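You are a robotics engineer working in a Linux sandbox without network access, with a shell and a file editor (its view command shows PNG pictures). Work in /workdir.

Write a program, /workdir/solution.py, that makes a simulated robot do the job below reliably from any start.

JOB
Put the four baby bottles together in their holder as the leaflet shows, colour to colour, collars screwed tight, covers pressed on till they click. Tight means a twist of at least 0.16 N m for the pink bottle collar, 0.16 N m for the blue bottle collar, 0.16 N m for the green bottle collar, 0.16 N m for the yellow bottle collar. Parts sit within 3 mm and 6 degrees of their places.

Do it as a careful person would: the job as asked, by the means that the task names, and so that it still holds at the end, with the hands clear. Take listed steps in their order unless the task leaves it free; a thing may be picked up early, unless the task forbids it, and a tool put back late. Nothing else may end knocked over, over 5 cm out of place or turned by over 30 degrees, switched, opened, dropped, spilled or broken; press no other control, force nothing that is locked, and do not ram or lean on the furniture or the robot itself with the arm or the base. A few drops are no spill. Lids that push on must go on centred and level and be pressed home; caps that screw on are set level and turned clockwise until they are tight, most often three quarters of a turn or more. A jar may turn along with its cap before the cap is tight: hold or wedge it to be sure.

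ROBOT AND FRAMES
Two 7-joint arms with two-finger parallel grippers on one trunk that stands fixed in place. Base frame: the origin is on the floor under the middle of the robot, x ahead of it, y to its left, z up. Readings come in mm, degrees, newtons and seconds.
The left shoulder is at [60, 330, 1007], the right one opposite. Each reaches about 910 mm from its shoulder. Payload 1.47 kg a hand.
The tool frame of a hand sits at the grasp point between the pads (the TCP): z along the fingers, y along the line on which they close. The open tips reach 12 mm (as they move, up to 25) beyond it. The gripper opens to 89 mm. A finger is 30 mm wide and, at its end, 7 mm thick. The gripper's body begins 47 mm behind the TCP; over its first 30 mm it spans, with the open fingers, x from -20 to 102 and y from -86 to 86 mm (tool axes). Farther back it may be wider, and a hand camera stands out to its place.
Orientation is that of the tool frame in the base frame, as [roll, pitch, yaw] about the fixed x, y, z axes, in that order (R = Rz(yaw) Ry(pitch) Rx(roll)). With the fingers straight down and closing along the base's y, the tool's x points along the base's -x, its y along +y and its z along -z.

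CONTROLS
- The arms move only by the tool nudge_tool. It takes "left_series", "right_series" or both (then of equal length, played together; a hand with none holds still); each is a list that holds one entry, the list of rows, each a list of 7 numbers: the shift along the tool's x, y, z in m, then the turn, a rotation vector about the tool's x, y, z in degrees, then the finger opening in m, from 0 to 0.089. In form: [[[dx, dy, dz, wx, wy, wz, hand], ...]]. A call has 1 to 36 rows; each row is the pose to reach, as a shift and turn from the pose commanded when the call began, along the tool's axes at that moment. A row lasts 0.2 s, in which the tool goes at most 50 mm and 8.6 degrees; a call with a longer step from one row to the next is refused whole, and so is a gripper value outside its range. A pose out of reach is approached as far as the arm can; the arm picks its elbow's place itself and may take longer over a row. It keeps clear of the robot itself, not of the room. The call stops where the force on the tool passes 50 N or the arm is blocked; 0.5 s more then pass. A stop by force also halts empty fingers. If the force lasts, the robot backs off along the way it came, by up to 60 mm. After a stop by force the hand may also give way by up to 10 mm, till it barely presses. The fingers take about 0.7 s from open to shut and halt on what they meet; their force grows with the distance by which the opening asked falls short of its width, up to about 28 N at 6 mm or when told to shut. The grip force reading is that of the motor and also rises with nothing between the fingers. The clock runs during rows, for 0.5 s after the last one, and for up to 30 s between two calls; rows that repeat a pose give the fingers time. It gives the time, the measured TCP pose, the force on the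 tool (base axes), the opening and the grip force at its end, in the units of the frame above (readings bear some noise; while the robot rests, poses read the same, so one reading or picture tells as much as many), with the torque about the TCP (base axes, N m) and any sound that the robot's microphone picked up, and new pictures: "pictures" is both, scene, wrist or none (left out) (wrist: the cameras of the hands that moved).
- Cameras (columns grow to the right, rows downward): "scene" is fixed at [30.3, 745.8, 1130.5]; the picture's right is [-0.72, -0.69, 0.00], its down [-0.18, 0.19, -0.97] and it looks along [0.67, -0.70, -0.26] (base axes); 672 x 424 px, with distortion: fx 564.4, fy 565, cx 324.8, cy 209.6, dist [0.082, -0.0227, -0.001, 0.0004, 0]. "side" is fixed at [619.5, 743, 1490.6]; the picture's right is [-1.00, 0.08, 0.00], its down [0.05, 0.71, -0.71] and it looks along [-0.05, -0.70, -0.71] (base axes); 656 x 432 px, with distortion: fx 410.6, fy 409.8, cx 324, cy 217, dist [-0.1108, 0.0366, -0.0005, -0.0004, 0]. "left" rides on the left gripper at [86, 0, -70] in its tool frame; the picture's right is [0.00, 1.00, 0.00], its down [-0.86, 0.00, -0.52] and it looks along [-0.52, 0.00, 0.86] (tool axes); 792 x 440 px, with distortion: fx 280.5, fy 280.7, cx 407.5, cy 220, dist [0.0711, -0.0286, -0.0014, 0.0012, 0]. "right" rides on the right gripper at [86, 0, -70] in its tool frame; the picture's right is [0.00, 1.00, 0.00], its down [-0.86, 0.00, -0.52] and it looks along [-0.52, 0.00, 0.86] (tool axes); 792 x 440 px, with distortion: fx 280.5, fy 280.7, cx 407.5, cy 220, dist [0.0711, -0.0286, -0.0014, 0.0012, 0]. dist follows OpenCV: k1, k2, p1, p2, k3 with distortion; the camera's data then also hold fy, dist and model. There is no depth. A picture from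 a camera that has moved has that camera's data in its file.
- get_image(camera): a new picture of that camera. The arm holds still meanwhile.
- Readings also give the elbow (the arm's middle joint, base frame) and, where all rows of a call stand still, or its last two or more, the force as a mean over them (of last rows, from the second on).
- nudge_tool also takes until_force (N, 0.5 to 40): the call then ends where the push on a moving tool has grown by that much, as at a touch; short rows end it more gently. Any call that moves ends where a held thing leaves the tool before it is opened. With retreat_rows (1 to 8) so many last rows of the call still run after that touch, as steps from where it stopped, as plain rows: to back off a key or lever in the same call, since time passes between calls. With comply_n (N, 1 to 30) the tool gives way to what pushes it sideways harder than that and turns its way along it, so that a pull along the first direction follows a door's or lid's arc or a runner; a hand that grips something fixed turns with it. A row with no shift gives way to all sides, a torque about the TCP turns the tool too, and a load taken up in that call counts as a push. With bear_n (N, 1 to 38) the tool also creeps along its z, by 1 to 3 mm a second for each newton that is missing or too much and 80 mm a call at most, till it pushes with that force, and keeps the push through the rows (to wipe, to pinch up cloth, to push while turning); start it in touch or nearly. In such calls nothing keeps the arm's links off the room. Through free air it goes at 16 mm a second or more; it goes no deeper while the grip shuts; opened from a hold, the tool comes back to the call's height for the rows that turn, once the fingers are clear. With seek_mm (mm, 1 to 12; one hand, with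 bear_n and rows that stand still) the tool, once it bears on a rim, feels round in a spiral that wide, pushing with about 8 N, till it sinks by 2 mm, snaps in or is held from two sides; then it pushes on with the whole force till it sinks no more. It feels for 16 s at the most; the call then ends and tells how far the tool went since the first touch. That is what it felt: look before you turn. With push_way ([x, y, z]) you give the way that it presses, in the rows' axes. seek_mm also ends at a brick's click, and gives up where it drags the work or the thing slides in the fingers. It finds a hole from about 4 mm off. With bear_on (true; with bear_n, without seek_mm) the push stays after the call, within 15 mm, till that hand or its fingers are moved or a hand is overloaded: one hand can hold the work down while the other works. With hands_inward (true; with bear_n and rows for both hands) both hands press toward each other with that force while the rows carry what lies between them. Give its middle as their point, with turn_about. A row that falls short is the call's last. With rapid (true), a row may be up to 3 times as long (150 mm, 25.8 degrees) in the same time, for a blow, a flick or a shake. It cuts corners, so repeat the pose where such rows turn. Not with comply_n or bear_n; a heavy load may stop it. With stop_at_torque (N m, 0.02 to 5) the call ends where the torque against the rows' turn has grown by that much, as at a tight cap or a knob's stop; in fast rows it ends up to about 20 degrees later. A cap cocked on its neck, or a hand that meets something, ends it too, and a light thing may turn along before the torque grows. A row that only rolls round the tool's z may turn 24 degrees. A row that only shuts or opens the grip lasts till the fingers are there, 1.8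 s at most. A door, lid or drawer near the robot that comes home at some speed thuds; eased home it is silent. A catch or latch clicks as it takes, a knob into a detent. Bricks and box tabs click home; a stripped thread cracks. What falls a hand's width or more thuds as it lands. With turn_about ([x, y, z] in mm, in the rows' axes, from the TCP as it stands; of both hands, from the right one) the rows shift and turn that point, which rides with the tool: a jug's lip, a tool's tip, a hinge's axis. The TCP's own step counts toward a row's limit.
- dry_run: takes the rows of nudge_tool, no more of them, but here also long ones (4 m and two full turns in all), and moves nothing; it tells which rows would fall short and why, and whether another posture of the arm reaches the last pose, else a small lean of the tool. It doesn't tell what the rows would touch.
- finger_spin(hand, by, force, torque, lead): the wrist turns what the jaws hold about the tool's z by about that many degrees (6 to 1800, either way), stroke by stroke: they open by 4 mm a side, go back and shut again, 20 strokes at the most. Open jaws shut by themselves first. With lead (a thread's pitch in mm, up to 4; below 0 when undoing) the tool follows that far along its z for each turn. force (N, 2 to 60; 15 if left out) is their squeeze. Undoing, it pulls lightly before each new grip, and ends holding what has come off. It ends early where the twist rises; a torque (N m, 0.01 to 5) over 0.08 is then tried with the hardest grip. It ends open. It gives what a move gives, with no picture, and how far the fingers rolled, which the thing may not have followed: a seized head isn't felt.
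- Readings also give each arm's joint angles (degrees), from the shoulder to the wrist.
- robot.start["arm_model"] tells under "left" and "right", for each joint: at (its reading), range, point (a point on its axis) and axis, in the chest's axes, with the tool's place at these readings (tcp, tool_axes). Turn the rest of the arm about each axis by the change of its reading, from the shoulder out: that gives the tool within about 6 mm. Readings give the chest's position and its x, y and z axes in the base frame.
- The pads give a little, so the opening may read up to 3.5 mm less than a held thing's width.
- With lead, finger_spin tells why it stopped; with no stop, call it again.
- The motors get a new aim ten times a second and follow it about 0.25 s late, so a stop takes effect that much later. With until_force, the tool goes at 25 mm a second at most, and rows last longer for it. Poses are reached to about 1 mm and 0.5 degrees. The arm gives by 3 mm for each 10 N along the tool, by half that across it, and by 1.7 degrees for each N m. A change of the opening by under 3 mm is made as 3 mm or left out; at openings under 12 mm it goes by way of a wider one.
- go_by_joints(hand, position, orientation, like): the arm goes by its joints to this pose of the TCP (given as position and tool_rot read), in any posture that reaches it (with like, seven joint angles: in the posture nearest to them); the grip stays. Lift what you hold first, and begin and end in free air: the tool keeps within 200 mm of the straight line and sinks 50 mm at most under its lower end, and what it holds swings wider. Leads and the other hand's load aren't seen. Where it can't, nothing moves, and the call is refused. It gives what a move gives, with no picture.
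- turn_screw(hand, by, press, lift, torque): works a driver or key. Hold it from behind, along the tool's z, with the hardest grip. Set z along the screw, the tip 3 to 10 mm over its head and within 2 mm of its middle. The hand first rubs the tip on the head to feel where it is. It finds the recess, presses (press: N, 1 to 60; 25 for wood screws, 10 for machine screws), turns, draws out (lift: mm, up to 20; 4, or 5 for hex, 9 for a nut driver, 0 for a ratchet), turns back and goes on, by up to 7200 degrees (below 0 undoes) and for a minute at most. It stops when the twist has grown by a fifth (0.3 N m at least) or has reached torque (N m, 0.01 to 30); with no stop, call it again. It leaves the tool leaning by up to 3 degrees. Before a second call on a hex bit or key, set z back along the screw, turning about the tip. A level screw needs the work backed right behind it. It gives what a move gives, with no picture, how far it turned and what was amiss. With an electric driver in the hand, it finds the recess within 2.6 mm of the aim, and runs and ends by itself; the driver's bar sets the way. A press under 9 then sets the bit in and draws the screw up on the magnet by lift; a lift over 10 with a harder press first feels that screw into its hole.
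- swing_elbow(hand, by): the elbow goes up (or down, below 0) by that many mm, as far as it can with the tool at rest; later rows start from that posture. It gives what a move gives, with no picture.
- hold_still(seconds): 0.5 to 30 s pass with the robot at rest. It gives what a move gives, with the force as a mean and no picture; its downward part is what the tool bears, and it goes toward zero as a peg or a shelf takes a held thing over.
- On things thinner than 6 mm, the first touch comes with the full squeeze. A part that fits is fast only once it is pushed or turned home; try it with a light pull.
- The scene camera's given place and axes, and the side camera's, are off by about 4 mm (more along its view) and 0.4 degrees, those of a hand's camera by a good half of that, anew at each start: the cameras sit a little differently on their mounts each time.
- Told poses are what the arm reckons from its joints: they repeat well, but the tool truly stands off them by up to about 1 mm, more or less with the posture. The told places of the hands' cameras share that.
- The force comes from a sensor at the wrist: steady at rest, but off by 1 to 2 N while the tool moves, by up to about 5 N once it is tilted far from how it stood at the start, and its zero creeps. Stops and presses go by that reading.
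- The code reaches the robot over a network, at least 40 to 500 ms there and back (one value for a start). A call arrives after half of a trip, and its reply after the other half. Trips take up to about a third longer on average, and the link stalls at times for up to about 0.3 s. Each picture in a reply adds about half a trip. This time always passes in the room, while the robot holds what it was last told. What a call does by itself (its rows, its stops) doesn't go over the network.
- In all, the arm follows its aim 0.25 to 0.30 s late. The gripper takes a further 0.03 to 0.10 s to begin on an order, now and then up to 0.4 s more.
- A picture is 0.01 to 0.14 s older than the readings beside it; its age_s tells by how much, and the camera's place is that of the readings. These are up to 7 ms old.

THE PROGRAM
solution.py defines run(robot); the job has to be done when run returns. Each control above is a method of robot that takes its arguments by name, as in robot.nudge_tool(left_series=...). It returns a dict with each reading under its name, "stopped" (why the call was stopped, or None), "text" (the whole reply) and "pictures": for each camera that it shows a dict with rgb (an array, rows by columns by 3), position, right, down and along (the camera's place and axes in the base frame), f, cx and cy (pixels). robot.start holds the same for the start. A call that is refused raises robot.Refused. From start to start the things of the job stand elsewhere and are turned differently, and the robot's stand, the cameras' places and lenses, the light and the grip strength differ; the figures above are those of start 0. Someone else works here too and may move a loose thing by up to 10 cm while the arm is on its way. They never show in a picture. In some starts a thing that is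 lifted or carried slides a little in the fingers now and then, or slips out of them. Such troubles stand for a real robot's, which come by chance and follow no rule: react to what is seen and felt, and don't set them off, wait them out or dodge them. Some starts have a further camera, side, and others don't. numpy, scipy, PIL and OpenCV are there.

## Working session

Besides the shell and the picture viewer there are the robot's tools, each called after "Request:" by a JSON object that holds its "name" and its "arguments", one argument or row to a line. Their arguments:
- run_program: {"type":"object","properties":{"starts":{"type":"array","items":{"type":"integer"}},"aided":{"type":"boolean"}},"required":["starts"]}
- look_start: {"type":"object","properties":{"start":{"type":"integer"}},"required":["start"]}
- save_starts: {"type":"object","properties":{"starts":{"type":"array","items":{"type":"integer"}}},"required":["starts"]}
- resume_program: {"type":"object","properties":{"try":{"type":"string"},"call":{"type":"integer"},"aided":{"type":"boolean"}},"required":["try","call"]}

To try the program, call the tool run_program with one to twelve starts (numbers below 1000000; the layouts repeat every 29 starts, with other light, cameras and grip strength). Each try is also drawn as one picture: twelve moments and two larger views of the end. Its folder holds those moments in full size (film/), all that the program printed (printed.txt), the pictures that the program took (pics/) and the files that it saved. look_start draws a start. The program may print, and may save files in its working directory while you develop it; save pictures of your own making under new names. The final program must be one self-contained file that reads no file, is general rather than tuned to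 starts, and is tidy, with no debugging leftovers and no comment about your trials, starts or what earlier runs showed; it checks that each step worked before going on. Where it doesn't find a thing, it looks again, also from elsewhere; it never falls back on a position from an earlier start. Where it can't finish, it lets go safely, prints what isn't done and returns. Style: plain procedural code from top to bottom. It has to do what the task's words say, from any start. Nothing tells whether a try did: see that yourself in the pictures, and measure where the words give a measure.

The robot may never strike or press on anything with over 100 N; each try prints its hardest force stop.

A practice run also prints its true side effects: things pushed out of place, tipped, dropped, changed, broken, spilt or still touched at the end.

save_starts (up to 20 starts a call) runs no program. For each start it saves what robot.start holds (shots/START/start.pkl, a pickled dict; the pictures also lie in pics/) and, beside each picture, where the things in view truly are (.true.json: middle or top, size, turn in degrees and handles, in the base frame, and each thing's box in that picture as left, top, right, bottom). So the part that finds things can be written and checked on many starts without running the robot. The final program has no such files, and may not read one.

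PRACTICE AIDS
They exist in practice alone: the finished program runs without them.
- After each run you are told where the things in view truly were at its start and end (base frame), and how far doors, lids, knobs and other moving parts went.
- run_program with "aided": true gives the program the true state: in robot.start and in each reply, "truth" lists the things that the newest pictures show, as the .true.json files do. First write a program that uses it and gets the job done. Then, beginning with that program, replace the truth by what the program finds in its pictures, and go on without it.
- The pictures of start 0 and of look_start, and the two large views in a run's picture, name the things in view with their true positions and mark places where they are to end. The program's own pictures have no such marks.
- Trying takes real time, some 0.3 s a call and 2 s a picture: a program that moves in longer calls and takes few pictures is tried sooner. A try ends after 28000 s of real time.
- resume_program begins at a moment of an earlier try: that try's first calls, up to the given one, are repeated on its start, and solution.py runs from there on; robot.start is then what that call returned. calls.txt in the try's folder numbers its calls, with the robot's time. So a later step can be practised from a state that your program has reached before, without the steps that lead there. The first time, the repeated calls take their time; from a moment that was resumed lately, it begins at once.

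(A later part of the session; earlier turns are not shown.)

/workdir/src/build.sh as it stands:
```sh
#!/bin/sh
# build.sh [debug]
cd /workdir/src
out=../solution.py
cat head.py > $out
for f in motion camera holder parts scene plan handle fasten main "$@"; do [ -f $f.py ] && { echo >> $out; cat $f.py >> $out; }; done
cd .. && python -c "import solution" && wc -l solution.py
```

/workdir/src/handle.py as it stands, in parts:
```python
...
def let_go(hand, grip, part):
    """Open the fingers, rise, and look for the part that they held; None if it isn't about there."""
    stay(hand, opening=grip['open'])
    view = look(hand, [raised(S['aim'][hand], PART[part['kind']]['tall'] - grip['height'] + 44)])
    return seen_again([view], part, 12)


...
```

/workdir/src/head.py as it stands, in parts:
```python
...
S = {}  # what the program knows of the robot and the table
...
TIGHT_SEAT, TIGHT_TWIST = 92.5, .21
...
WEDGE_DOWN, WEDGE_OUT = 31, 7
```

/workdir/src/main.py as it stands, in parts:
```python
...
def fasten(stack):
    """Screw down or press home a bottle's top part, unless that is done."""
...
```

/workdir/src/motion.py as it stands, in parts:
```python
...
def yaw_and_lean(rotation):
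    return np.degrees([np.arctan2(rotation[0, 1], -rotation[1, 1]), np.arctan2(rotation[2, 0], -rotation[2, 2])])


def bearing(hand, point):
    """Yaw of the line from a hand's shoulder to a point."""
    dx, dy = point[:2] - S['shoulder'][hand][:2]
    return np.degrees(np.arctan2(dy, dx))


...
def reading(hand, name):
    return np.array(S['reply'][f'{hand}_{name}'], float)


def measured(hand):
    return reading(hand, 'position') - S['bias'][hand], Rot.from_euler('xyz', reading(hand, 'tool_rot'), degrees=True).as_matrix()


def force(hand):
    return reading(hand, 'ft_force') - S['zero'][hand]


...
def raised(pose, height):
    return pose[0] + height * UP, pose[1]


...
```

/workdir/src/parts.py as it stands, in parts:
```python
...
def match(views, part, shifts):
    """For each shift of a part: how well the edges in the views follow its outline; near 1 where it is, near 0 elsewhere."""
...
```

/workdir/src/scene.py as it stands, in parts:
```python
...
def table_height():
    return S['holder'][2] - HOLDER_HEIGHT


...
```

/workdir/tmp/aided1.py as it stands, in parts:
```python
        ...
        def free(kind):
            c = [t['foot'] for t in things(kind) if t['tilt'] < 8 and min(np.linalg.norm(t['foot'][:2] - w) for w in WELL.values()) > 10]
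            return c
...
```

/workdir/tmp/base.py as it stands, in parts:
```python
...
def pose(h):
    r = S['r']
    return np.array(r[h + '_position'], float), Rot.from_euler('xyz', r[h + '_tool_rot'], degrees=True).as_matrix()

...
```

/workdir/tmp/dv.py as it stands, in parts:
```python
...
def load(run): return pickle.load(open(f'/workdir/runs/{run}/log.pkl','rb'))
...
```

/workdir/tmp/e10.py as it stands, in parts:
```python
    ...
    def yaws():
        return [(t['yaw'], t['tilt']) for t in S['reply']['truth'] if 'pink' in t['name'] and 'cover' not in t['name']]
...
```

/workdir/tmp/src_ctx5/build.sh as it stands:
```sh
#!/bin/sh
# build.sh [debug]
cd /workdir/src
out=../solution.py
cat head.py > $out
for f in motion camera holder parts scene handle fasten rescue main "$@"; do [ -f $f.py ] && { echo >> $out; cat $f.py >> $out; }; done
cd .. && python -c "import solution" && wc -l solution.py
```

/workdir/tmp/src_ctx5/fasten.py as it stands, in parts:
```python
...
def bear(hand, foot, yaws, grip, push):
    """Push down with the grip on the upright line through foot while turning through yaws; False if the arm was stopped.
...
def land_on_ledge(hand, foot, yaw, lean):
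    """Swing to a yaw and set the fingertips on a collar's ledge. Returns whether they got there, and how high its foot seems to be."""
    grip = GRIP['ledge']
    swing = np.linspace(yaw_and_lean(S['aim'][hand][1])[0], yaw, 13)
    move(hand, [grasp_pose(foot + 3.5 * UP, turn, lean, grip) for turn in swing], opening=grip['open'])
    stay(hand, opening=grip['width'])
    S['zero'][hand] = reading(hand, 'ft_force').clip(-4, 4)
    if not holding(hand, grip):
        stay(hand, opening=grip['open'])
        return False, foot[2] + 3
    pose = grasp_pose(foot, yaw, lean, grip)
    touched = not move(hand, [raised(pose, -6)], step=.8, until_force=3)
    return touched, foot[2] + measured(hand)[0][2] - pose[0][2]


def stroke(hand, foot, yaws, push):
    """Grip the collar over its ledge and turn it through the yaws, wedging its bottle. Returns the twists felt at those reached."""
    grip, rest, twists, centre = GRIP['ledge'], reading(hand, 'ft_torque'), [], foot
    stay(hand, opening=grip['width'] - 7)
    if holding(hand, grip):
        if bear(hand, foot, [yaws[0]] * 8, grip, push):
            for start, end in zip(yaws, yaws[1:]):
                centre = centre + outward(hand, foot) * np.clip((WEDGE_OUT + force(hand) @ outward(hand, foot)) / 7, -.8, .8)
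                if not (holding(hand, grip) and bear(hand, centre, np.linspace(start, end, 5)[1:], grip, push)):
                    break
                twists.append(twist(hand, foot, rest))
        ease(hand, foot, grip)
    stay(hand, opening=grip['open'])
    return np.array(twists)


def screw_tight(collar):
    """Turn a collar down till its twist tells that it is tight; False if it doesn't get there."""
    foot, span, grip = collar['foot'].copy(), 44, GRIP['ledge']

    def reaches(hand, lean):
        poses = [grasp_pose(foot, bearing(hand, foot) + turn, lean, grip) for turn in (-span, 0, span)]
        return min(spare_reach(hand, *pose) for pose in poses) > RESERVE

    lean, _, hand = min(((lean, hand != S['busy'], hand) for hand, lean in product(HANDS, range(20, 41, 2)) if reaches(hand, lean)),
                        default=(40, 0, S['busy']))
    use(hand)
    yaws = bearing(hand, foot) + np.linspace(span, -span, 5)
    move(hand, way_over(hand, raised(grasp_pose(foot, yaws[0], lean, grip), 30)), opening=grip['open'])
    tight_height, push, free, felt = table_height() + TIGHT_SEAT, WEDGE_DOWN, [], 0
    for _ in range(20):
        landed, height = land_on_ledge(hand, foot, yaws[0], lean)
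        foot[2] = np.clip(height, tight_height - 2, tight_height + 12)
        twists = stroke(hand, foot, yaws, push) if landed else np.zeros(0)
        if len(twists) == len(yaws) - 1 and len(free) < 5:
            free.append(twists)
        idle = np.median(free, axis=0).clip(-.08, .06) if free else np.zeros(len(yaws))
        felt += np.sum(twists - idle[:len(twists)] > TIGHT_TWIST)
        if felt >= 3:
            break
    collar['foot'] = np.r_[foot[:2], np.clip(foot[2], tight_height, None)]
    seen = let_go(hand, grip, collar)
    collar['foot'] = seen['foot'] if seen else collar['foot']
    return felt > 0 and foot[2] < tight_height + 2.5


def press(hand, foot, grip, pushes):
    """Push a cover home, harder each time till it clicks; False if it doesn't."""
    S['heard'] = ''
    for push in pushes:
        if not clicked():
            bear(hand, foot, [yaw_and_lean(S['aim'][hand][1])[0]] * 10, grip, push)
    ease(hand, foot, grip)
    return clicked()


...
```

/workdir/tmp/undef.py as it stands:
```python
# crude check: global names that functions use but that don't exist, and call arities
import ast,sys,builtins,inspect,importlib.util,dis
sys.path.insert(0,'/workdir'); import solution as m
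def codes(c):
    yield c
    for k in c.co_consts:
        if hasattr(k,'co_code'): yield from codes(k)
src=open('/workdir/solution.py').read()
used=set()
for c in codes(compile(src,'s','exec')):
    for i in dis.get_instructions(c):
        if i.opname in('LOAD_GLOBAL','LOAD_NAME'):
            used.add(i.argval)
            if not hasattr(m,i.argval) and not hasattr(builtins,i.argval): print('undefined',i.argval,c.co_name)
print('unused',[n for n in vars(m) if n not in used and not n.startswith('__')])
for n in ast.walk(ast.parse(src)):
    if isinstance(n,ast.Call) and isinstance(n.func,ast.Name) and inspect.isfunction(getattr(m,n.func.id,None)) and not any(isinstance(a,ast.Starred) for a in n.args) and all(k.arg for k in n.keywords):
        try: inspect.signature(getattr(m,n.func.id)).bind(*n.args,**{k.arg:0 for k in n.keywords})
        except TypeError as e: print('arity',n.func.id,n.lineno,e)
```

```bash
cd /workdir && grep -n "STOP 427" -B5 -A6 runs/035_start66/trace.txt | cut -c1-300;  grep -n "STOP 529" -B3 -A6 runs/035_start66/trace.txt | cut -c1-300; grep -n "STOP 429" -B3 -A6 runs/035_start70/trace.txt | cut -c1-300; echo; grep -n "STOP 302" -B6 -A30 runs/035_start71/trace.txt | cut -c1-200; ls runs/035_start71; sed -n 295,310p runs/035_start71/calls.txt | cut -c1-250
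```

```text
156-374 800 stroke (752.1 66.4 836.7) -> (0.03 0.04 0.03 -0.02) gap 56.4 F(0.6 -0.2 -0.8) 
157-385 820 stroke (752.1 66.4 835.9) -> (0.06 0.07 0.06 0.02) gap 55.6 F(0.5 0.4 -1.0) 
158-396 839 stroke (752.1 66.4 835.2) -> (0.05 0.05 0.06 0.01) gap 55.6 F(0.8 0.4 -1.3) 
159-407 857 stroke (752.1 66.4 834.4) -> (0.04 0.06 0.03 -0.05) gap 55.6 F(1.3 0.5 -0.3) 
160-418 876 stroke (752.1 66.4 833.8) -> (0.05 0.08 0.05 0.03) gap 55.6 F(1.1 0.6 -1.3) 
161:   STOP 427 stopped in row 4 (left hand): the force on the tool passed its limit at 50 N (the readings are from after the stop); the commanded pose is now the mea (755.2 61.7 878.1) (-0.6 0.2 0.7) 
162-429 894 stroke (752.1 66.4 832.9) -> (0.05 0.06 0.03) gap 56.0 F(0.1 0.2 -1.0) 
163-      tw 0.27 gap 41.6 F(-7.2 4.0 32.6) B-113/z794/t0
164-440 912 stroke (752.1 66.4 832.3) -> (0.06 0.06 0.08 0.27) gap 56.0 F(0.7 0.4 -1.0) 
165-      tw 0.34 gap 41.6 F(-8.3 4.0 31.0) B-134/z794/t1
166-      tw 0.30 gap 41.6 F(-7.6 3.6 30.4) B-155/z794/t1
167-      tw 0.33 gap 41.2 F(-8.5 4.1 32.3) B-177/z794/t1
183-509 1051 stroke (751.3 145.6 834.5) -> (0.04 0.06 0.07 0.07) gap 56.4 F(0.6 0.5 -1.0) 
184-      tw 0.11 gap 41.6 F(-6.5 2.3 31.1) B-129/z794/t1 C-151/z846/t1
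185-520 1070 stroke (751.3 145.6 834.7) -> (0.09 0.09 0.11 0.09) gap 56.0 F(0.6 0.1 -1.3) 
186:   STOP 529 stopped in row 4 (left hand): the force on the tool passed its limit at 50 N (the readings are from after the stop); the commanded pose is now the mea (754.1 142.5 877.8) (-1.1 1.0 2.3) 
187-531 1089 stroke (751.3 145.6 833.0) -> (0.04 0.06 0.08) gap 55.6 F(0.4 0.0 -0.9) 
188-      tw 0.23 gap 40.7 F(-2.4 0.1 30.6) B-133/z794/t0 C18/z845/t0
189-542 1108 stroke (751.3 145.6 832.4) -> (0.08 0.09 0.08 0.23) gap 56.4 F(0.9 0.2 -1.2) 
190-      tw 0.26 gap 40.7 F(-6.3 2.4 30.4) B-156/z794/t0 C-5/z845/t0
191-      tw 0.30 gap 40.7 F(-6.7 2.2 32.0) B-177/z794/t0 C-27/z845/t0
192-      tw 0.28 gap 40.7 F(-3.9 2.5 30.5) B162/z794/t0 C-49/z845/t0
160-      tw 0.11 gap 41.1 F(-5.9 1.8 30.5) B-120/z794/t1 C-147/z846/t1
161-      tw 0.11 gap 41.1 F(-6.0 2.2 31.7) B-120/z794/t1 C-169/z846/t1
162-420 1016 stroke (750.6 143.9 833.7) -> (0.06 0.06 0.11 0.11) gap 55.7 F(0.30 0.10 -0.50) 
163:   STOP 429 stopped in row 4 (left hand): the force on the tool passed its limit at 50 N (the readings are from after the stop); the commanded pose is now the mea (754.2 140.1 878.4) (-1.2 0.5 1.8) 
164-431 1038 stroke (750.6 143.9 833.4) -> (0.04 0.06 0.06) gap 56.1 F(0.3 -0.6 -0.6) 
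165-      tw 0.32 gap 41.6 F(-4.8 1.9 31.9) B-132/z794/t0 C23/z845/t0
166-442 1060 stroke (750.6 143.9 832.4) -> (0.05 0.07 0.08 0.32) gap 55.7 F(0.7 -0.1 -0.4) 
167-      tw 0.27 gap 41.6 F(-8.7 3.3 30.5) B-152/z794/t1 C1/z845/t1
168-      tw 0.40 gap 41.6 F(-8.3 3.6 31.1) B-172/z794/t1 C-20/z845/t1
169-      tw 0.39 gap 41.6 F(-6.5 3.5 31.9) B166/z794/t1 C-42/z845/t1

135-272 709 lower -> -0.16 gap 47.6 F(0.10 -0.20 0.40) 
136-272 709 seat_load -> True gap 47.6 F(0.10 -0.20 0.40) 
137-274 712 let_go -> collar/ye(752.7 -12.6 838.8) f1.00 
138-274 712 put_on -> True 
139-287 741 stroke (752.7 -12.6 837.6) -> (0.01 0.02 0.05 -0.03) gap 56.3 F(-0.20 -0.20 -0.30) 
140-298 761 stroke (752.7 -12.6 836.7) -> (0.07 0.05 0.05 0.00) gap 56.3 F(0.20 -0.10 -0.10) 
141:   STOP 302 stopped in row 1 (right hand): the held thing left the tool; the commanded pose is now the measured one (754.8 -11.8 889.6) (-0.1 -0.2 1.0) 
142-303 771 stroke (752.7 -12.6 839.5) -> () gap 56.0 F(-0.10 -0.10 -0.30) 
143-   STOP 307 stopped in row 1 (right hand): the held thing left the tool; the commanded pose is now the measured one (753.6 -11.0 889.8) (0.0 -0.1 0.8) 
144-308 780 stroke (752.7 -12.6 838.9) -> () gap 56.3 F(-0.30 -0.10 0.10) 
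145-   STOP 312 stopped in row 1 (right hand): the held thing left the tool; the commanded pose is now the measured one (754.0 -11.8 889.7) (0.0 0.0 0.7) 
146-313 789 stroke (752.7 -12.6 840.1) -> () gap 56.3 F(0.20 -0.20 -0.10) 
147-318 799 stroke (752.7 -12.6 840.0) -> () gap 55.6 F(0.10 -0.10 0.10) 
148-323 807 stroke (752.7 -12.6 842.2) -> () gap 55.6 F(0.20 0.00 0.00) 
149-   NO LEDGE (752.7 -12.6 842.2) gap 41.6 B-140/z794/t0
150-337 836 stroke (752.7 -12.6 836.2) -> (0.03 -0.00 0.06 0.02) gap 56.0 F(0.00 0.00 0.30) 
151-348 856 stroke (752.7 -12.6 835.4) -> (0.07 0.06 0.04 0.01) gap 55.6 F(0.10 -0.10 0.10) 
152-359 878 stroke (752.7 -12.6 834.8) -> (0.04 0.02 0.01 0.00) gap 56.0 F(0.10 -0.30 -0.10) 
153-370 898 stroke (752.7 -12.6 833.8) -> (0.04 0.01 0.03 -0.01) gap 56.0 F(0.20 0.20 0.00) 
154-      tw 0.16 gap 40.9 F(-3.7 -1.0 29.9) B-154/z794/t0
155-381 919 stroke (752.7 -12.6 832.9) -> (0.05 0.05 0.04 0.16) gap 56.0 F(0.30 0.00 0.10) 
156-      tw 0.27 gap 40.9 F(-7.9 -1.6 30.0) B-174/z794/t0
157-      tw 0.41 gap 40.9 F(-8.1 -2.1 32.1) B165/z794/t0
158-      tw 0.25 gap 40.9 F(-7.4 -1.6 31.0) B144/z794/t0
159-      tw 0.19 gap 40.9 F(-7.1 -1.8 31.9) B123/z794/t0
160-392 942 stroke (752.7 -12.6 832.7) -> (0.27 0.41 0.25 0.19) gap 56.3 F(0.20 0.20 0.10) 
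161-      tw 0.45 gap 41.3 F(-8.3 -2.7 29.5) B100/z794/t0
162-      tw 0.21 gap 41.3 F(-8.4 -2.3 30.7) B79/z794/t0
163-      tw 0.27 gap 41.3 F(-9.3 -3.5 32.1) B58/z794/t1
164-      tw 0.25 gap 41.3 F(-2.5 -1.4 30.4) B37/z794/t0
165-403 962 stroke (752.7 -12.6 832.9) -> (0.45 0.21 0.27 0.25) gap 55.6 F(-0.20 0.10 -0.20) 
166-405 965 let_go -> collar/ye(751.9 -12.9 833.8) f0.78 
167-405 965 screw_tight -> True 
168-405 965 plan_step collar blue -> plan left collar/bl(557.5 211.1 741.3) f1.13 (752.9 143.0 838.8) w-2.3 take -13/14 leave -15/14 
169-407 972 neighbours_in_place -> True 
170-411 980 take -> collar/bl(-6.7 0.0 27.4)ax(2.4 -0.0 -9.7) f1.03 gap 46.5 F(-0.30 0.10 -0.10) T(0.0 -1.1 0.3) t0 
171-412 985 bring_near -> collar/bl(-6.1 0.0 25.8)ax(2.4 -0.0 -9.7) f1.01 gap 46.5 F(0.00 0.00 0.00) T(0.3 -0.9 2.0) t0 
calls.txt
film
film.png
log.pkl
pics
printed.txt
solution.py
trace.txt
295 756.5 s nudge_tool
296 758.1 s nudge_tool
297 760.2 s nudge_tool
298 761.3 s nudge_tool
299 764.7 s nudge_tool
300 765.8 s nudge_tool
301 767.9 s nudge_tool
302 769.5 s nudge_tool
303 770.6 s nudge_tool
304 774.0 s nudge_tool
305 775.1 s nudge_tool
306 777.1 s nudge_tool
307 779.0 s nudge_tool
308 780.1 s nudge_tool
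309 783.4 s nudge_tool
310 784.5 s nudge_tool
```

```bash
cd /workdir && grep -H "passed its limit\|blocked" runs/*/trace.txt runs/*/printed.txt | sed 's/(the readings are from after the stop); the commanded pose is now the mea//; s/stopped in//; s/the force on the tool//' | cut -c1-200; ls runs/*/trace.txt | wc -l; grep -c "stroke" runs/*/trace.txt | awk -F: '{s+=$2} END {print s}'; cat tmp/mkres.sh; cat tmp/b4.py; cat runs/035_start64/printed.txt | tail -5
```

```text
runs/026_start45/trace.txt:   STOP 488  row 4 (left hand):  passed its limit at 50 N  (755.6 65.8 882.4) (-1.6 -0.2 2.2) 
runs/026_start49/trace.txt:   STOP 234  row 8 (left hand):  passed its limit at 50 N  (755.9 222.7 878.7) (-1.6 0.4 2.7) 
runs/026_start51/trace.txt:   STOP 509  row 4 (left hand):  passed its limit at 50 N  (755.4 65.1 882.0) (-1.0 0.3 1.9) 
runs/035_start64/trace.txt:   STOP 450  row 3 (left hand):  passed its limit at 61 N  (755.4 143.3 878.2) (-2.6 -0.1 2.6) 
runs/035_start66/trace.txt:   STOP 427  row 4 (left hand):  passed its limit at 50 N  (755.2 61.7 878.1) (-0.6 0.2 0.7) 
runs/035_start66/trace.txt:   STOP 529  row 4 (left hand):  passed its limit at 50 N  (754.1 142.5 877.8) (-1.1 1.0 2.3) 
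runs/035_start70/trace.txt:   STOP 429  row 4 (left hand):  passed its limit at 50 N  (754.2 140.1 878.4) (-1.2 0.5 1.8) 
runs/010_start0/printed.txt:turn tz -0.016 533.7 [770.8, 211.8, 846.0]  F [-1.2, -0.7, 2.4] T [0.09, 0.13, 0.01] gap 47.5 23.6 ['stops so far: 1', ' row 4 (left hand): the arm was blocked; the command
runs/019_start21/printed.txt:   tw 0.01 [754.2 225.8 877.3] [-0.7  0.3  2.6] 40.3 [(48.0, 1), (166.0, 1)]   row 8 (left hand): the arm was blocked; the commanded pose is now the measured one ['stops s
runs/019_start21/printed.txt:   tw -0.01 [755.  214.8 877. ] [-1.6  0.8  2.8] 40.3 [(-29.0, 1), (87.0, 1)]   row 5 (left hand): the arm was blocked; the commanded pose is now the measured one ['stops 
runs/021_start34/printed.txt:   STOP 506  row 17 (left hand):  passed its limit at 57 N (the readings are from after the stop); the commanded pose is now the me (599.0 11.6 837.0) (0.0 0.5 1.9) 
runs/025_start41/printed.txt:   STOP 225  row 4 (left hand):  passed its limit at 50 N  (754.4 219.4 878.3) (-2.5 0.3 2.3) 
37
812
#!/bin/sh
# mkres.sh RUN PICINDEX body.py : debug build whose run() restores the state of that picture and then runs body()
cd /workdir; src/build.sh debug >/dev/null
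python - "$@" <<'P'
import sys,pickle,base64
run,i,body=sys.argv[1],int(sys.argv[2]),sys.argv[3]
e=pickle.load(open(f'/workdir/runs/{run}/log.pkl','rb'))[i]
open('/workdir/solution.py','a').write(open(body).read()+f'''
def run(robot):
    import base64
    S.clear(); S.update(_pickle.loads(base64.b64decode({base64.b64encode(e['state'])!r}))); S.update(robot=robot, reply=robot.start); S.setdefault('vain', []); S.setdefault('fixtures', S.get('clutter')); S['tries'] = dict.fromkeys(product(ORDER, COLOURS), 0)
    try: body()
    finally: _pickle.dump(_LOG, open('log.pkl', 'wb'))
''')
print('resume',run,'call',e['call'],e['tag'])
P
python -c "import solution"

def body():
    assemble(); clear_away(); print(undone())
All four bottles are put together.
```

```bash
cd /workdir && python - <<'E'
import re,glob,numpy as np
# landing heights per stroke: differences from the previous landing, and strokes per collar
ups=[];cnt=[];peak=[]
for f in sorted(glob.glob('runs/02[5-9]*/trace.txt')+glob.glob('runs/03*/trace.txt')):
    prev=None;n=0;tw=[]
    for l in open(f):
        m=re.match(r'\d+ \d+ stroke \(\S+ \S+ (\S+)\) -> \((.*?)\)',l)
        if m:
            z=float(m.group(1));n+=1;t=[float(x) for x in m.group(2).split()];tw+=t
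            if prev is not None and z-prev>1.2: ups.append((f[5:16],round(z-prev,1),len(t)))
            prev=z
        if 'screw_tight' in l:
            cnt.append(n);peak.append(sorted(tw)[-3:] if tw else []);prev=None;n=0;tw=[]
print(len(cnt),np.bincount(cnt));print(ups)
p=np.array([x for x in peak if len(x)==3]);print(np.percentile(p,[0,5,25,50,95,100],axis=0).round(2))
E
```

```text
97 [ 0  0  0  1  0  0  0  0 69 22  2  1  0  0  2]
[('026_start43', 1.7, 0), ('026_start45', 3.5, 0), ('026_start47', 3.4, 0), ('026_start47', 2.8, 0), ('026_start47', 3.5, 0), ('026_start47', 1.5, 0), ('026_start47', 5.4, 0), ('026_start50', 3.1, 0), ('026_start54', 2.0, 0), ('035_start65', 2.3, 0), ('035_start68', 1.8, 0), ('035_start71', 2.8, 0), ('035_start71', 1.2, 0), ('035_start71', 2.2, 0), ('035_start73', 3.3, 4)]
[[0.15 0.15 0.21]
 [0.22 0.23 0.27]
 [0.25 0.28 0.3 ]
 [0.28 0.3  0.33]
 [0.35 0.37 0.41]
 [0.39 0.42 0.45]]
```

```bash
cd /workdir && for p in "026_start45 488" "026_start49 234" "026_start51 509" "025_start41 225"; do set -- $p; f=runs/$1/trace.txt; [ -f $f ] || f=runs/$1/printed.txt; grep -v "^ *tw" $f | grep "STOP $2" -B2 -A3 | cut -c1-130; echo; done; sed -n 445,453p runs/035_start64/calls.txt; sed -n 420,430p runs/035_start66/calls.txt; grep -v "^ *tw" runs/026_start47/trace.txt | grep -n "stroke.*()" -B1 -A1 | cut -c1-140 | head -40
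```

```text
470 1191 put_on -> True 
482 1218 stroke (751.7 66.4 837.5) -> (0.01 0.01 0.01 0.01) gap 56.0 F(-0.20 -0.40 -0.20) 
   STOP 488 stopped in row 4 (left hand): the force on the tool passed its limit at 50 N (the readings are from after the stop); t
490 1235 stroke (751.7 66.4 836.7) -> () gap 56.0 F(0.00 0.10 0.10) 
501 1259 stroke (751.7 66.4 836.5) -> (0.03 0.02 0.02 0.03) gap 56.0 F(-0.20 0.00 -0.30) 
512 1282 stroke (751.7 66.4 835.6) -> (0.00 -0.00 -0.01 0.01) gap 56.0 F(-0.20 -0.20 0.00) 

218 596 stroke (751.4 220.7 834.2) -> (0.02 0.03 0.03 0.02) gap 55.9 F(-0.20 0.10 0.00) 
229 617 stroke (751.4 220.7 833.6) -> (0.04 0.01 0.03 0.02) gap 55.6 F(0.00 0.30 0.20) 
   STOP 234 stopped in row 8 (left hand): the force on the tool passed its limit at 50 N (the readings are from after the stop); t
236 634 stroke (751.4 220.7 832.3) -> () gap 56.4 F(0.30 0.00 0.20) 
247 654 stroke (751.4 220.7 832.7) -> (0.01 0.03 0.04 0.20) gap 55.9 F(0.20 0.20 0.10) 
258 675 stroke (751.4 220.7 832.5) -> (0.33 0.28 0.28 0.30) gap 55.6 F(0.00 -0.10 -0.10) 

491 1121 put_on -> True 
503 1144 stroke (751.6 65.2 837.2) -> (0.01 0.02 0.01 0.02) gap 55.7 F(-0.10 -0.40 -0.40) 
   STOP 509 stopped in row 4 (left hand): the force on the tool passed its limit at 50 N (the readings are from after the stop); t
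511 1159 stroke (751.6 65.2 836.6) -> () gap 56.3 F(0.10 -0.10 -0.10) 
522 1178 stroke (751.6 65.2 836.4) -> (0.03 0.02 0.02 0.02) gap 56.0 F(-0.10 -0.20 0.00) 
533 1198 stroke (751.6 65.2 835.4) -> (0.00 0.03 0.02 0.04) gap 56.0 F(0.30 0.00 -0.20) 

205 499 stroke (751.0 222.1 834.4) -> (0.04 0.01 -0.02 -0.03) gap 56.0 F(0.10 0.40 -0.40) 
216 517 stroke (751.0 222.1 834.1) -> (0.04 -0.00 -0.00 -0.04) gap 55.6 F(0.10 0.10 0.20) 
   STOP 225 stopped in row 4 (left hand): the force on the tool passed its limit at 50 N (the readings are from after the stop); t
227 537 stroke (751.0 222.1 833.3) -> (-0.01 -0.02 -0.06) gap 56.0 F(0.20 0.20 -0.30) 
238 556 stroke (751.0 222.1 832.2) -> (0.03 0.00 -0.00 0.21) gap 56.4 F(-0.10 0.00 -0.20) 
249 575 stroke (751.0 222.1 832.0) -> (0.27 0.35 0.25 0.21) gap 55.6 F(0.00 0.10 -0.50) 

445 984.4 s nudge_tool
446 985.5 s nudge_tool
447 988.5 s nudge_tool
448 989.5 s nudge_tool
449 991.8 s nudge_tool
450 993.0 s nudge_tool
451 995.1 s nudge_tool
452 996.3 s nudge_tool
453 999.6 s nudge_tool
420 880.0 s nudge_tool
421 882.5 s nudge_tool
422 883.4 s nudge_tool
423 885.6 s nudge_tool
424 887.0 s nudge_tool
425 888.4 s nudge_tool
426 889.7 s nudge_tool
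427 891.0 s nudge_tool
428 893.0 s nudge_tool
429 894.0 s nudge_tool
430 897.1 s nudge_tool
128-297 752 stroke (752.9 220.4 835.1) -> (0.03 0.05 0.09 0.08) gap 56.0 F(-1.0 0.1 1.6) 
129:302 761 stroke (752.9 220.4 838.5) -> () gap 56.0 F(0.10 -0.30 0.10) 
130:307 771 stroke (752.9 220.4 837.9) -> () gap 56.4 F(-0.20 0.00 0.20) 
131:312 780 stroke (752.9 220.4 840.7) -> () gap 55.6 F(0.40 0.10 -0.10) 
132-   NO LEDGE (752.9 220.4 840.7) gap 42.0 B-135/z794/t0 C9/z848/t0
--
134-337 830 stroke (752.9 220.4 833.7) -> (0.04 0.05 0.07 0.06) gap 56.0 F(-1.1 -0.3 1.5) 
135:342 840 stroke (752.9 220.4 837.2) -> () gap 55.6 F(0.10 0.00 0.00) 
136:347 849 stroke (752.9 220.4 838.7) -> () gap 56.0 F(-0.10 0.10 -0.10) 
137-   NO LEDGE (752.9 220.4 838.7) gap 42.0 B-135/z794/t0 C-165/z846/t0
--
139-372 900 stroke (752.9 220.4 832.2) -> (0.03 0.06 0.06 0.23) gap 56.0 F(-1.0 0.2 1.6) 
140:377 909 stroke (752.9 220.4 837.6) -> () gap 56.4 F(-0.10 0.00 -0.50) 
141-   NO LEDGE (752.9 220.4 837.6) gap 42.4 B-141/z794/t0 C22/z845/t0
```

```bash
cd /workdir && cp -r src tmp/src_ctx6 && python - <<'E'
p='src/fasten.py';s=open(p).read()
old="""    touched = not move(hand, [raised(pose, -6)], step=.8, until_force=3)
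    return touched, foot[2] + measured(hand)[0][2] - pose[0][2]
"""
new="""    for push in (3, 4, 5):
        touched = not move(hand, [raised(pose, -6)], step=.8, until_force=push)
        high = measured(hand)[0][2] - pose[0][2]
        if high < 1.2:
            break
    return touched, foot[2] + high
"""
assert old in s; s=s.replace(old,new)
old=s[s.index("    tight_height, push, free, felt ="):s.index("def press(hand")]
new='''    tight_height, lowest, free, felt = table_height() + TIGHT_SEAT, foot[2], [], 0
    for _ in range(24):
        landed, height = land_on_ledge(hand, foot, yaws[0], lean)
        foot[2] = np.clip(height, tight_height - 2, tight_height + 12)
        twists = stroke(hand, foot, yaws) if landed else np.zeros(0)
        if len(twists):
            lowest = min(lowest, foot[2])
        if len(twists) == len(yaws) - 1 and len(free) < 5:
            free.append(twists)
        idle = np.median(free, axis=0).clip(-.08, .06) if free else np.zeros(len(yaws))
        felt += np.sum(twists - idle[:len(twists)] > TIGHT_TWIST)
        if felt >= 3:
            break
    collar['foot'] = np.r_[foot[:2], max(lowest, tight_height)]
    seen = let_go(hand, grip, collar)
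    collar['foot'] = seen['foot'] if seen else collar['foot']
    return felt > 0 and lowest < tight_height + 2.5


'''
s=s.replace(old,new)
s=s.replace("def stroke(hand, foot, yaws, push):","def stroke(hand, foot, yaws):")
s=s.replace("bear(hand, foot, [yaws[0]] * 8, grip, push):","bear(hand, foot, [yaws[0]] * 8, grip, WEDGE_DOWN):")
s=s.replace("np.linspace(start, end, 5)[1:], grip, push)):","np.linspace(start, end, 5)[1:], grip, WEDGE_DOWN)):")
open(p,'w').write(s)
E
cat > tmp/b6.py <<'E'

def body():
    hand='right'; S['busy']=hand; S['aim'][hand]=measured(hand); S['opening'][hand]=56; S['agreed'][hand]=1
    foot=np.array([752.7,-12.6,836.7]); yaws=bearing(hand,foot)+np.linspace(44,-44,5); lean=round(yaw_and_lean(measured(hand)[1])[1]/2)*2
    global move
    _m=move
    def move(h,w,*a,**k):
        r=_m(h,w,*a,**k)
        if 'until_force' in k: print('  land',k['until_force'],r,measured(h)[0].round(1),force(h).round(1),reading(h,'finger_gap'),reading(h,'joint angles').round(),S['reply']['stopped'])
        return r
    print(lean)
    for i in range(5):
        landed,h=land_on_ledge(hand,foot,yaws[0],lean); foot[2]=h
        print(landed,round(h,1),stroke(hand,foot,yaws).round(2) if landed else None)
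E
python - <<'E'
import pickle
L=pickle.load(open('/workdir/runs/035_start71/log.pkl','rb'))
for i,e in enumerate(L):
    if 260<(e['call'] or 0)<300: print(i,e['call'],e['tag'],e['hand'])
E
sed -n 283,299p runs/035_start71/calls.txt
```

```text
78 264 let_go/g left
79 265 take/g left
80 267 take/g left
81 270 bring_near/g left
82 274 let_go/g left
283 734.8 s nudge_tool
284 736.4 s nudge_tool
285 737.9 s nudge_tool
286 740.0 s nudge_tool
287 741.2 s nudge_tool
288 744.5 s nudge_tool
289 745.6 s nudge_tool
290 748.5 s nudge_tool
291 749.6 s nudge_tool
292 752.0 s nudge_tool
293 753.5 s nudge_tool
294 755.0 s nudge_tool
295 756.5 s nudge_tool
296 758.1 s nudge_tool
297 760.2 s nudge_tool
298 761.3 s nudge_tool
299 764.7 s nudge_tool
```

```bash
cd /workdir && sh tmp/mkres.sh 035_start71 82 tmp/b6.py
```

```text
resume 035_start71 call 274 let_go/g
```

Request:
{"name": "resume_program", "arguments": {
  "try": "035_start71",
  "call": 298
}}

```text
start 71: the program ran to its end; ended at 866 s after 57 calls; force stops 0; side effects: none; picture: runs/036_start71/film.png
truly, at the start (base frame, mm): pink baby bottle middle [766.0, 303.0, 789.0], turned -102.0 degrees; vent tube middle [749.0, -151.0, 784.0], turned -76.0 degrees; bottle teat middle [677.0, 291.0, 760.0], turned -74.0 degrees; blue baby bottle middle [622.0, 403.0, 789.0], turned -77.0 degrees; vent tube middle [765.0, -215.0, 784.0], turned -76.0 degrees; bottle teat middle [663.0, 191.0, 760.0], turned -89.0 degrees; green baby bottle middle [606.0, 303.0, 789.0], turned -85.0 degrees; vent tube middle [813.0, -135.0, 784.0], turned -76.0 degrees; bottle teat middle [665.0, 71.0, 760.0], turned -89.0 degrees; yellow baby bottle middle [762.0, 418.0, 789.0], turned -109.0 degrees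; vent tube middle [829.0, -199.0, 784.0], turned -76.0 degrees; bottle teat middle [661.0, 11.0, 760.0], turned -109.0 degrees; pink bottle collar middle [578.0, 69.0, 752.0], turned -96.0 degrees; pink teat cover middle [675.0, -79.0, 762.0], turned -111.0 degrees; blue bottle collar middle [557.0, 212.0, 752.0], turned -89.0 degrees; blue teat cover middle [566.0, -129.0, 762.0], turned -97.0 degrees
truly, at the end (base frame, mm): pink baby bottle middle [750.0, 221.0, 794.0], turned 142.0 degrees; vent tube middle [750.0, 221.0, 818.0], turned -146.0 degrees; bottle teat middle [749.0, 221.0, 868.0], turned -176.0 degrees; blue baby bottle middle [752.0, 144.0, 794.0], turned -115.0 degrees; vent tube middle [752.0, -12.0, 818.0], turned -75.0 degrees; bottle teat middle [754.0, 66.0, 868.0], turned -96.0 degrees; green baby bottle middle [753.0, 66.0, 794.0], turned -103.0 degrees; vent tube middle [752.0, 144.0, 819.0], turned -56.0 degrees; bottle teat middle [752.0, 143.0, 868.0], turned -81.0 degrees; yellow baby bottle middle [752.0, -12.0, 794.0], turned -156.0 degrees; vent tube middle [753.0, 66.0, 819.0], turned -56.0 degrees; bottle teat middle [752.0, -11.0, 868.0], turned -129.0 degrees; pink bottle collar middle [750.0, 221.0, 845.0], turned -64.0 degrees; pink teat cover middle [675.0, -79.0, 762.0], turned -111.0 degrees; blue bottle collar middle [557.0, 212.0, 752.0], turned -89.0 degrees; blue teat cover middle [566.0, -129.0, 762.0], turned -97.0 degrees
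24
  land 3 False [752.9 -11.1 882.3] [-0.2 -0.3  0.4] 42.3 [ 16.  56.   8.  53.  14.  56. -55.] stopped in row 6 (right hand): the force on the tool changed by as much as was asked; the commanded pose now lies on the row's line, as far along as the tool got
True 836.2 [ 0.04  0.06  0.01 -0.  ]
  land 3 False [753.3 -11.4 884.6] [ 0.1 -0.3  0.2] 42.0 [ 16.  56.   8.  52.  14.  56. -55.] stopped in row 7 (right hand): the force on the tool changed by as much as was asked; the commanded pose now lies on the row's line, as far along as the tool got
  land 4 False [752.8 -10.9 881.6] [-0.8  0.1  1.1] 42.3 [ 16.  56.   8.  53.  14.  56. -55.] stopped in row 10 (right hand): the force on the tool changed by as much as was asked; the commanded pose now lies on the row's line, as far along as the tool got
True 835.5 [ 0.05  0.04  0.02 -0.01]
  land 3 False [753.5 -11.9 884.6] [ 0.2  0.  -0.9] 42.0 [ 16.  56.   8.  52.  13.  56. -54.] stopped in row 5 (right hand): the force on the tool changed by as much as was asked; the commanded pose now lies on the row's line, as far along as the tool got
  land 4 False [753.4 -10.8 880.9] [-0.2 -0.3 -0.1] 42.0 [ 16.  56.   8.  53.  14.  55. -55.] stopped in row 11 (right hand): the force on the tool changed by as much as was asked; the commanded pose now lies on the row's line, as far along as the tool got
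True 834.8 [0.01 0.03 0.05 0.03]
  land 3 False [753.  -11.7 879.8] [0.  0.1 0.9] 42.3 [ 16.  57.   8.  52.  14.  56. -55.] stopped in row 12 (right hand): the force on the tool changed by as much as was asked; the commanded pose now lies on the row's line, as far along as the tool got
True 833.7 [0.05 0.05 0.03 0.02]
  land 3 False [753.1 -10.6 879.4] [ 0.  -0.3  0.6] 41.6 [ 16.  57.   8.  53.  13.  56. -55.] stopped in row 12 (right hand): the force on the tool changed by as much as was asked; the commanded pose now lies on the row's line, as far along as the tool got
True 833.3 [-0.04  0.03  0.03  0.16]
```

```bash
cd /workdir && src/build.sh && python tmp/undef.py; grep -n "truth\|pickle\|open(\|trace\|debug\|print" solution.py; sed -n '/^def land_on_ledge/,/^def press(/p' solution.py
```

```text
1401 solution.py
unused ['run']
870:    vain = sum(np.linalg.norm(position - there) < 25 and np.trace(rotation.T @ turned) > 2.88 for there, turned in S['vain'])
1388:        print('Not done - the arms could not take up their working posture.')
1392:        print('Not done - the holder was not found.')
1399:                print('A move was refused:', refusal)
1401:    print('Not done - ' + '; '.join(undone()) if undone() else 'All four bottles are put together.')
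def land_on_ledge(hand, foot, yaw, lean):
    """Swing to a yaw and set the fingertips on a collar's ledge. Returns whether they got there, and how high its foot seems to be."""
    grip = GRIP['ledge']
    swing = np.linspace(yaw_and_lean(S['aim'][hand][1])[0], yaw, 13)
    move(hand, [grasp_pose(foot + 3.5 * UP, turn, lean, grip) for turn in swing], opening=grip['open'])
    stay(hand, opening=grip['width'])
    S['zero'][hand] = reading(hand, 'ft_force').clip(-4, 4)
    if not holding(hand, grip):
        stay(hand, opening=grip['open'])
        return False, foot[2] + 3
    pose = grasp_pose(foot, yaw, lean, grip)
    for push in (3, 4, 5):
        touched = not move(hand, [raised(pose, -6)], step=.8, until_force=push)
        high = measured(hand)[0][2] - pose[0][2]
        if high < 1.2:
            break
    return touched, foot[2] + high


def stroke(hand, foot, yaws):
    """Grip the collar over its ledge and turn it through the yaws, wedging its bottle. Returns the twists felt at those reached."""
    grip, rest, twists, centre = GRIP['ledge'], reading(hand, 'ft_torque'), [], foot
    stay(hand, opening=grip['width'] - 7)
    if holding(hand, grip):
        if bear(hand, foot, [yaws[0]] * 8, grip, WEDGE_DOWN):
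            for start, end in zip(yaws, yaws[1:]):
                centre = centre + outward(hand, foot) * np.clip((WEDGE_OUT + force(hand) @ outward(hand, foot)) / 7, -.8, .8)
                if not (holding(hand, grip) and bear(hand, centre, np.linspace(start, end, 5)[1:], grip, WEDGE_DOWN)):
                    break
                twists.append(twist(hand, foot, rest))
        ease(hand, foot, grip)
    stay(hand, opening=grip['open'])
    return np.array(twists)


def screw_tight(collar):
    """Turn a collar down till its twist tells that it is tight; False if it doesn't get there."""
    foot, span, grip = collar['foot'].copy(), 44, GRIP['ledge']

    def reaches(hand, lean):
        poses = [grasp_pose(foot, bearing(hand, foot) + turn, lean, grip) for turn in (-span, 0, span)]
        return min(spare_reach(hand, *pose) for pose in poses) > RESERVE

    lean, _, hand = min(((lean, hand != S['busy'], hand) for hand, lean in product(HANDS, range(20, 41, 2)) if reaches(hand, lean)),
                        default=(40, 0, S['busy']))
    use(hand)
    yaws = bearing(hand, foot) + np.linspace(span, -span, 5)
    move(hand, way_over(hand, raised(grasp_pose(foot, yaws[0], lean, grip), 30)), opening=grip['open'])
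    tight_height, lowest, free, felt = table_height() + TIGHT_SEAT, foot[2], [], 0
    for _ in range(24):
        landed, height = land_on_ledge(hand, foot, yaws[0], lean)
        foot[2] = np.clip(height, tight_height - 2, tight_height + 12)
        twists = stroke(hand, foot, yaws) if landed else np.zeros(0)
        if len(twists):
            lowest = min(lowest, foot[2])
        if len(twists) == len(yaws) - 1 and len(free) < 5:
            free.append(twists)
        idle = np.median(free, axis=0).clip(-.08, .06) if free else np.zeros(len(yaws))
        felt += np.sum(twists - idle[:len(twists)] > TIGHT_TWIST)
        if felt >= 3:
            break
    collar['foot'] = np.r_[foot[:2], max(lowest, tight_height)]
    seen = let_go(hand, grip, collar)
    collar['foot'] = seen['foot'] if seen else collar['foot']
    return felt > 0 and lowest < tight_height + 2.5


def press(hand, foot, grip, pushes):
```

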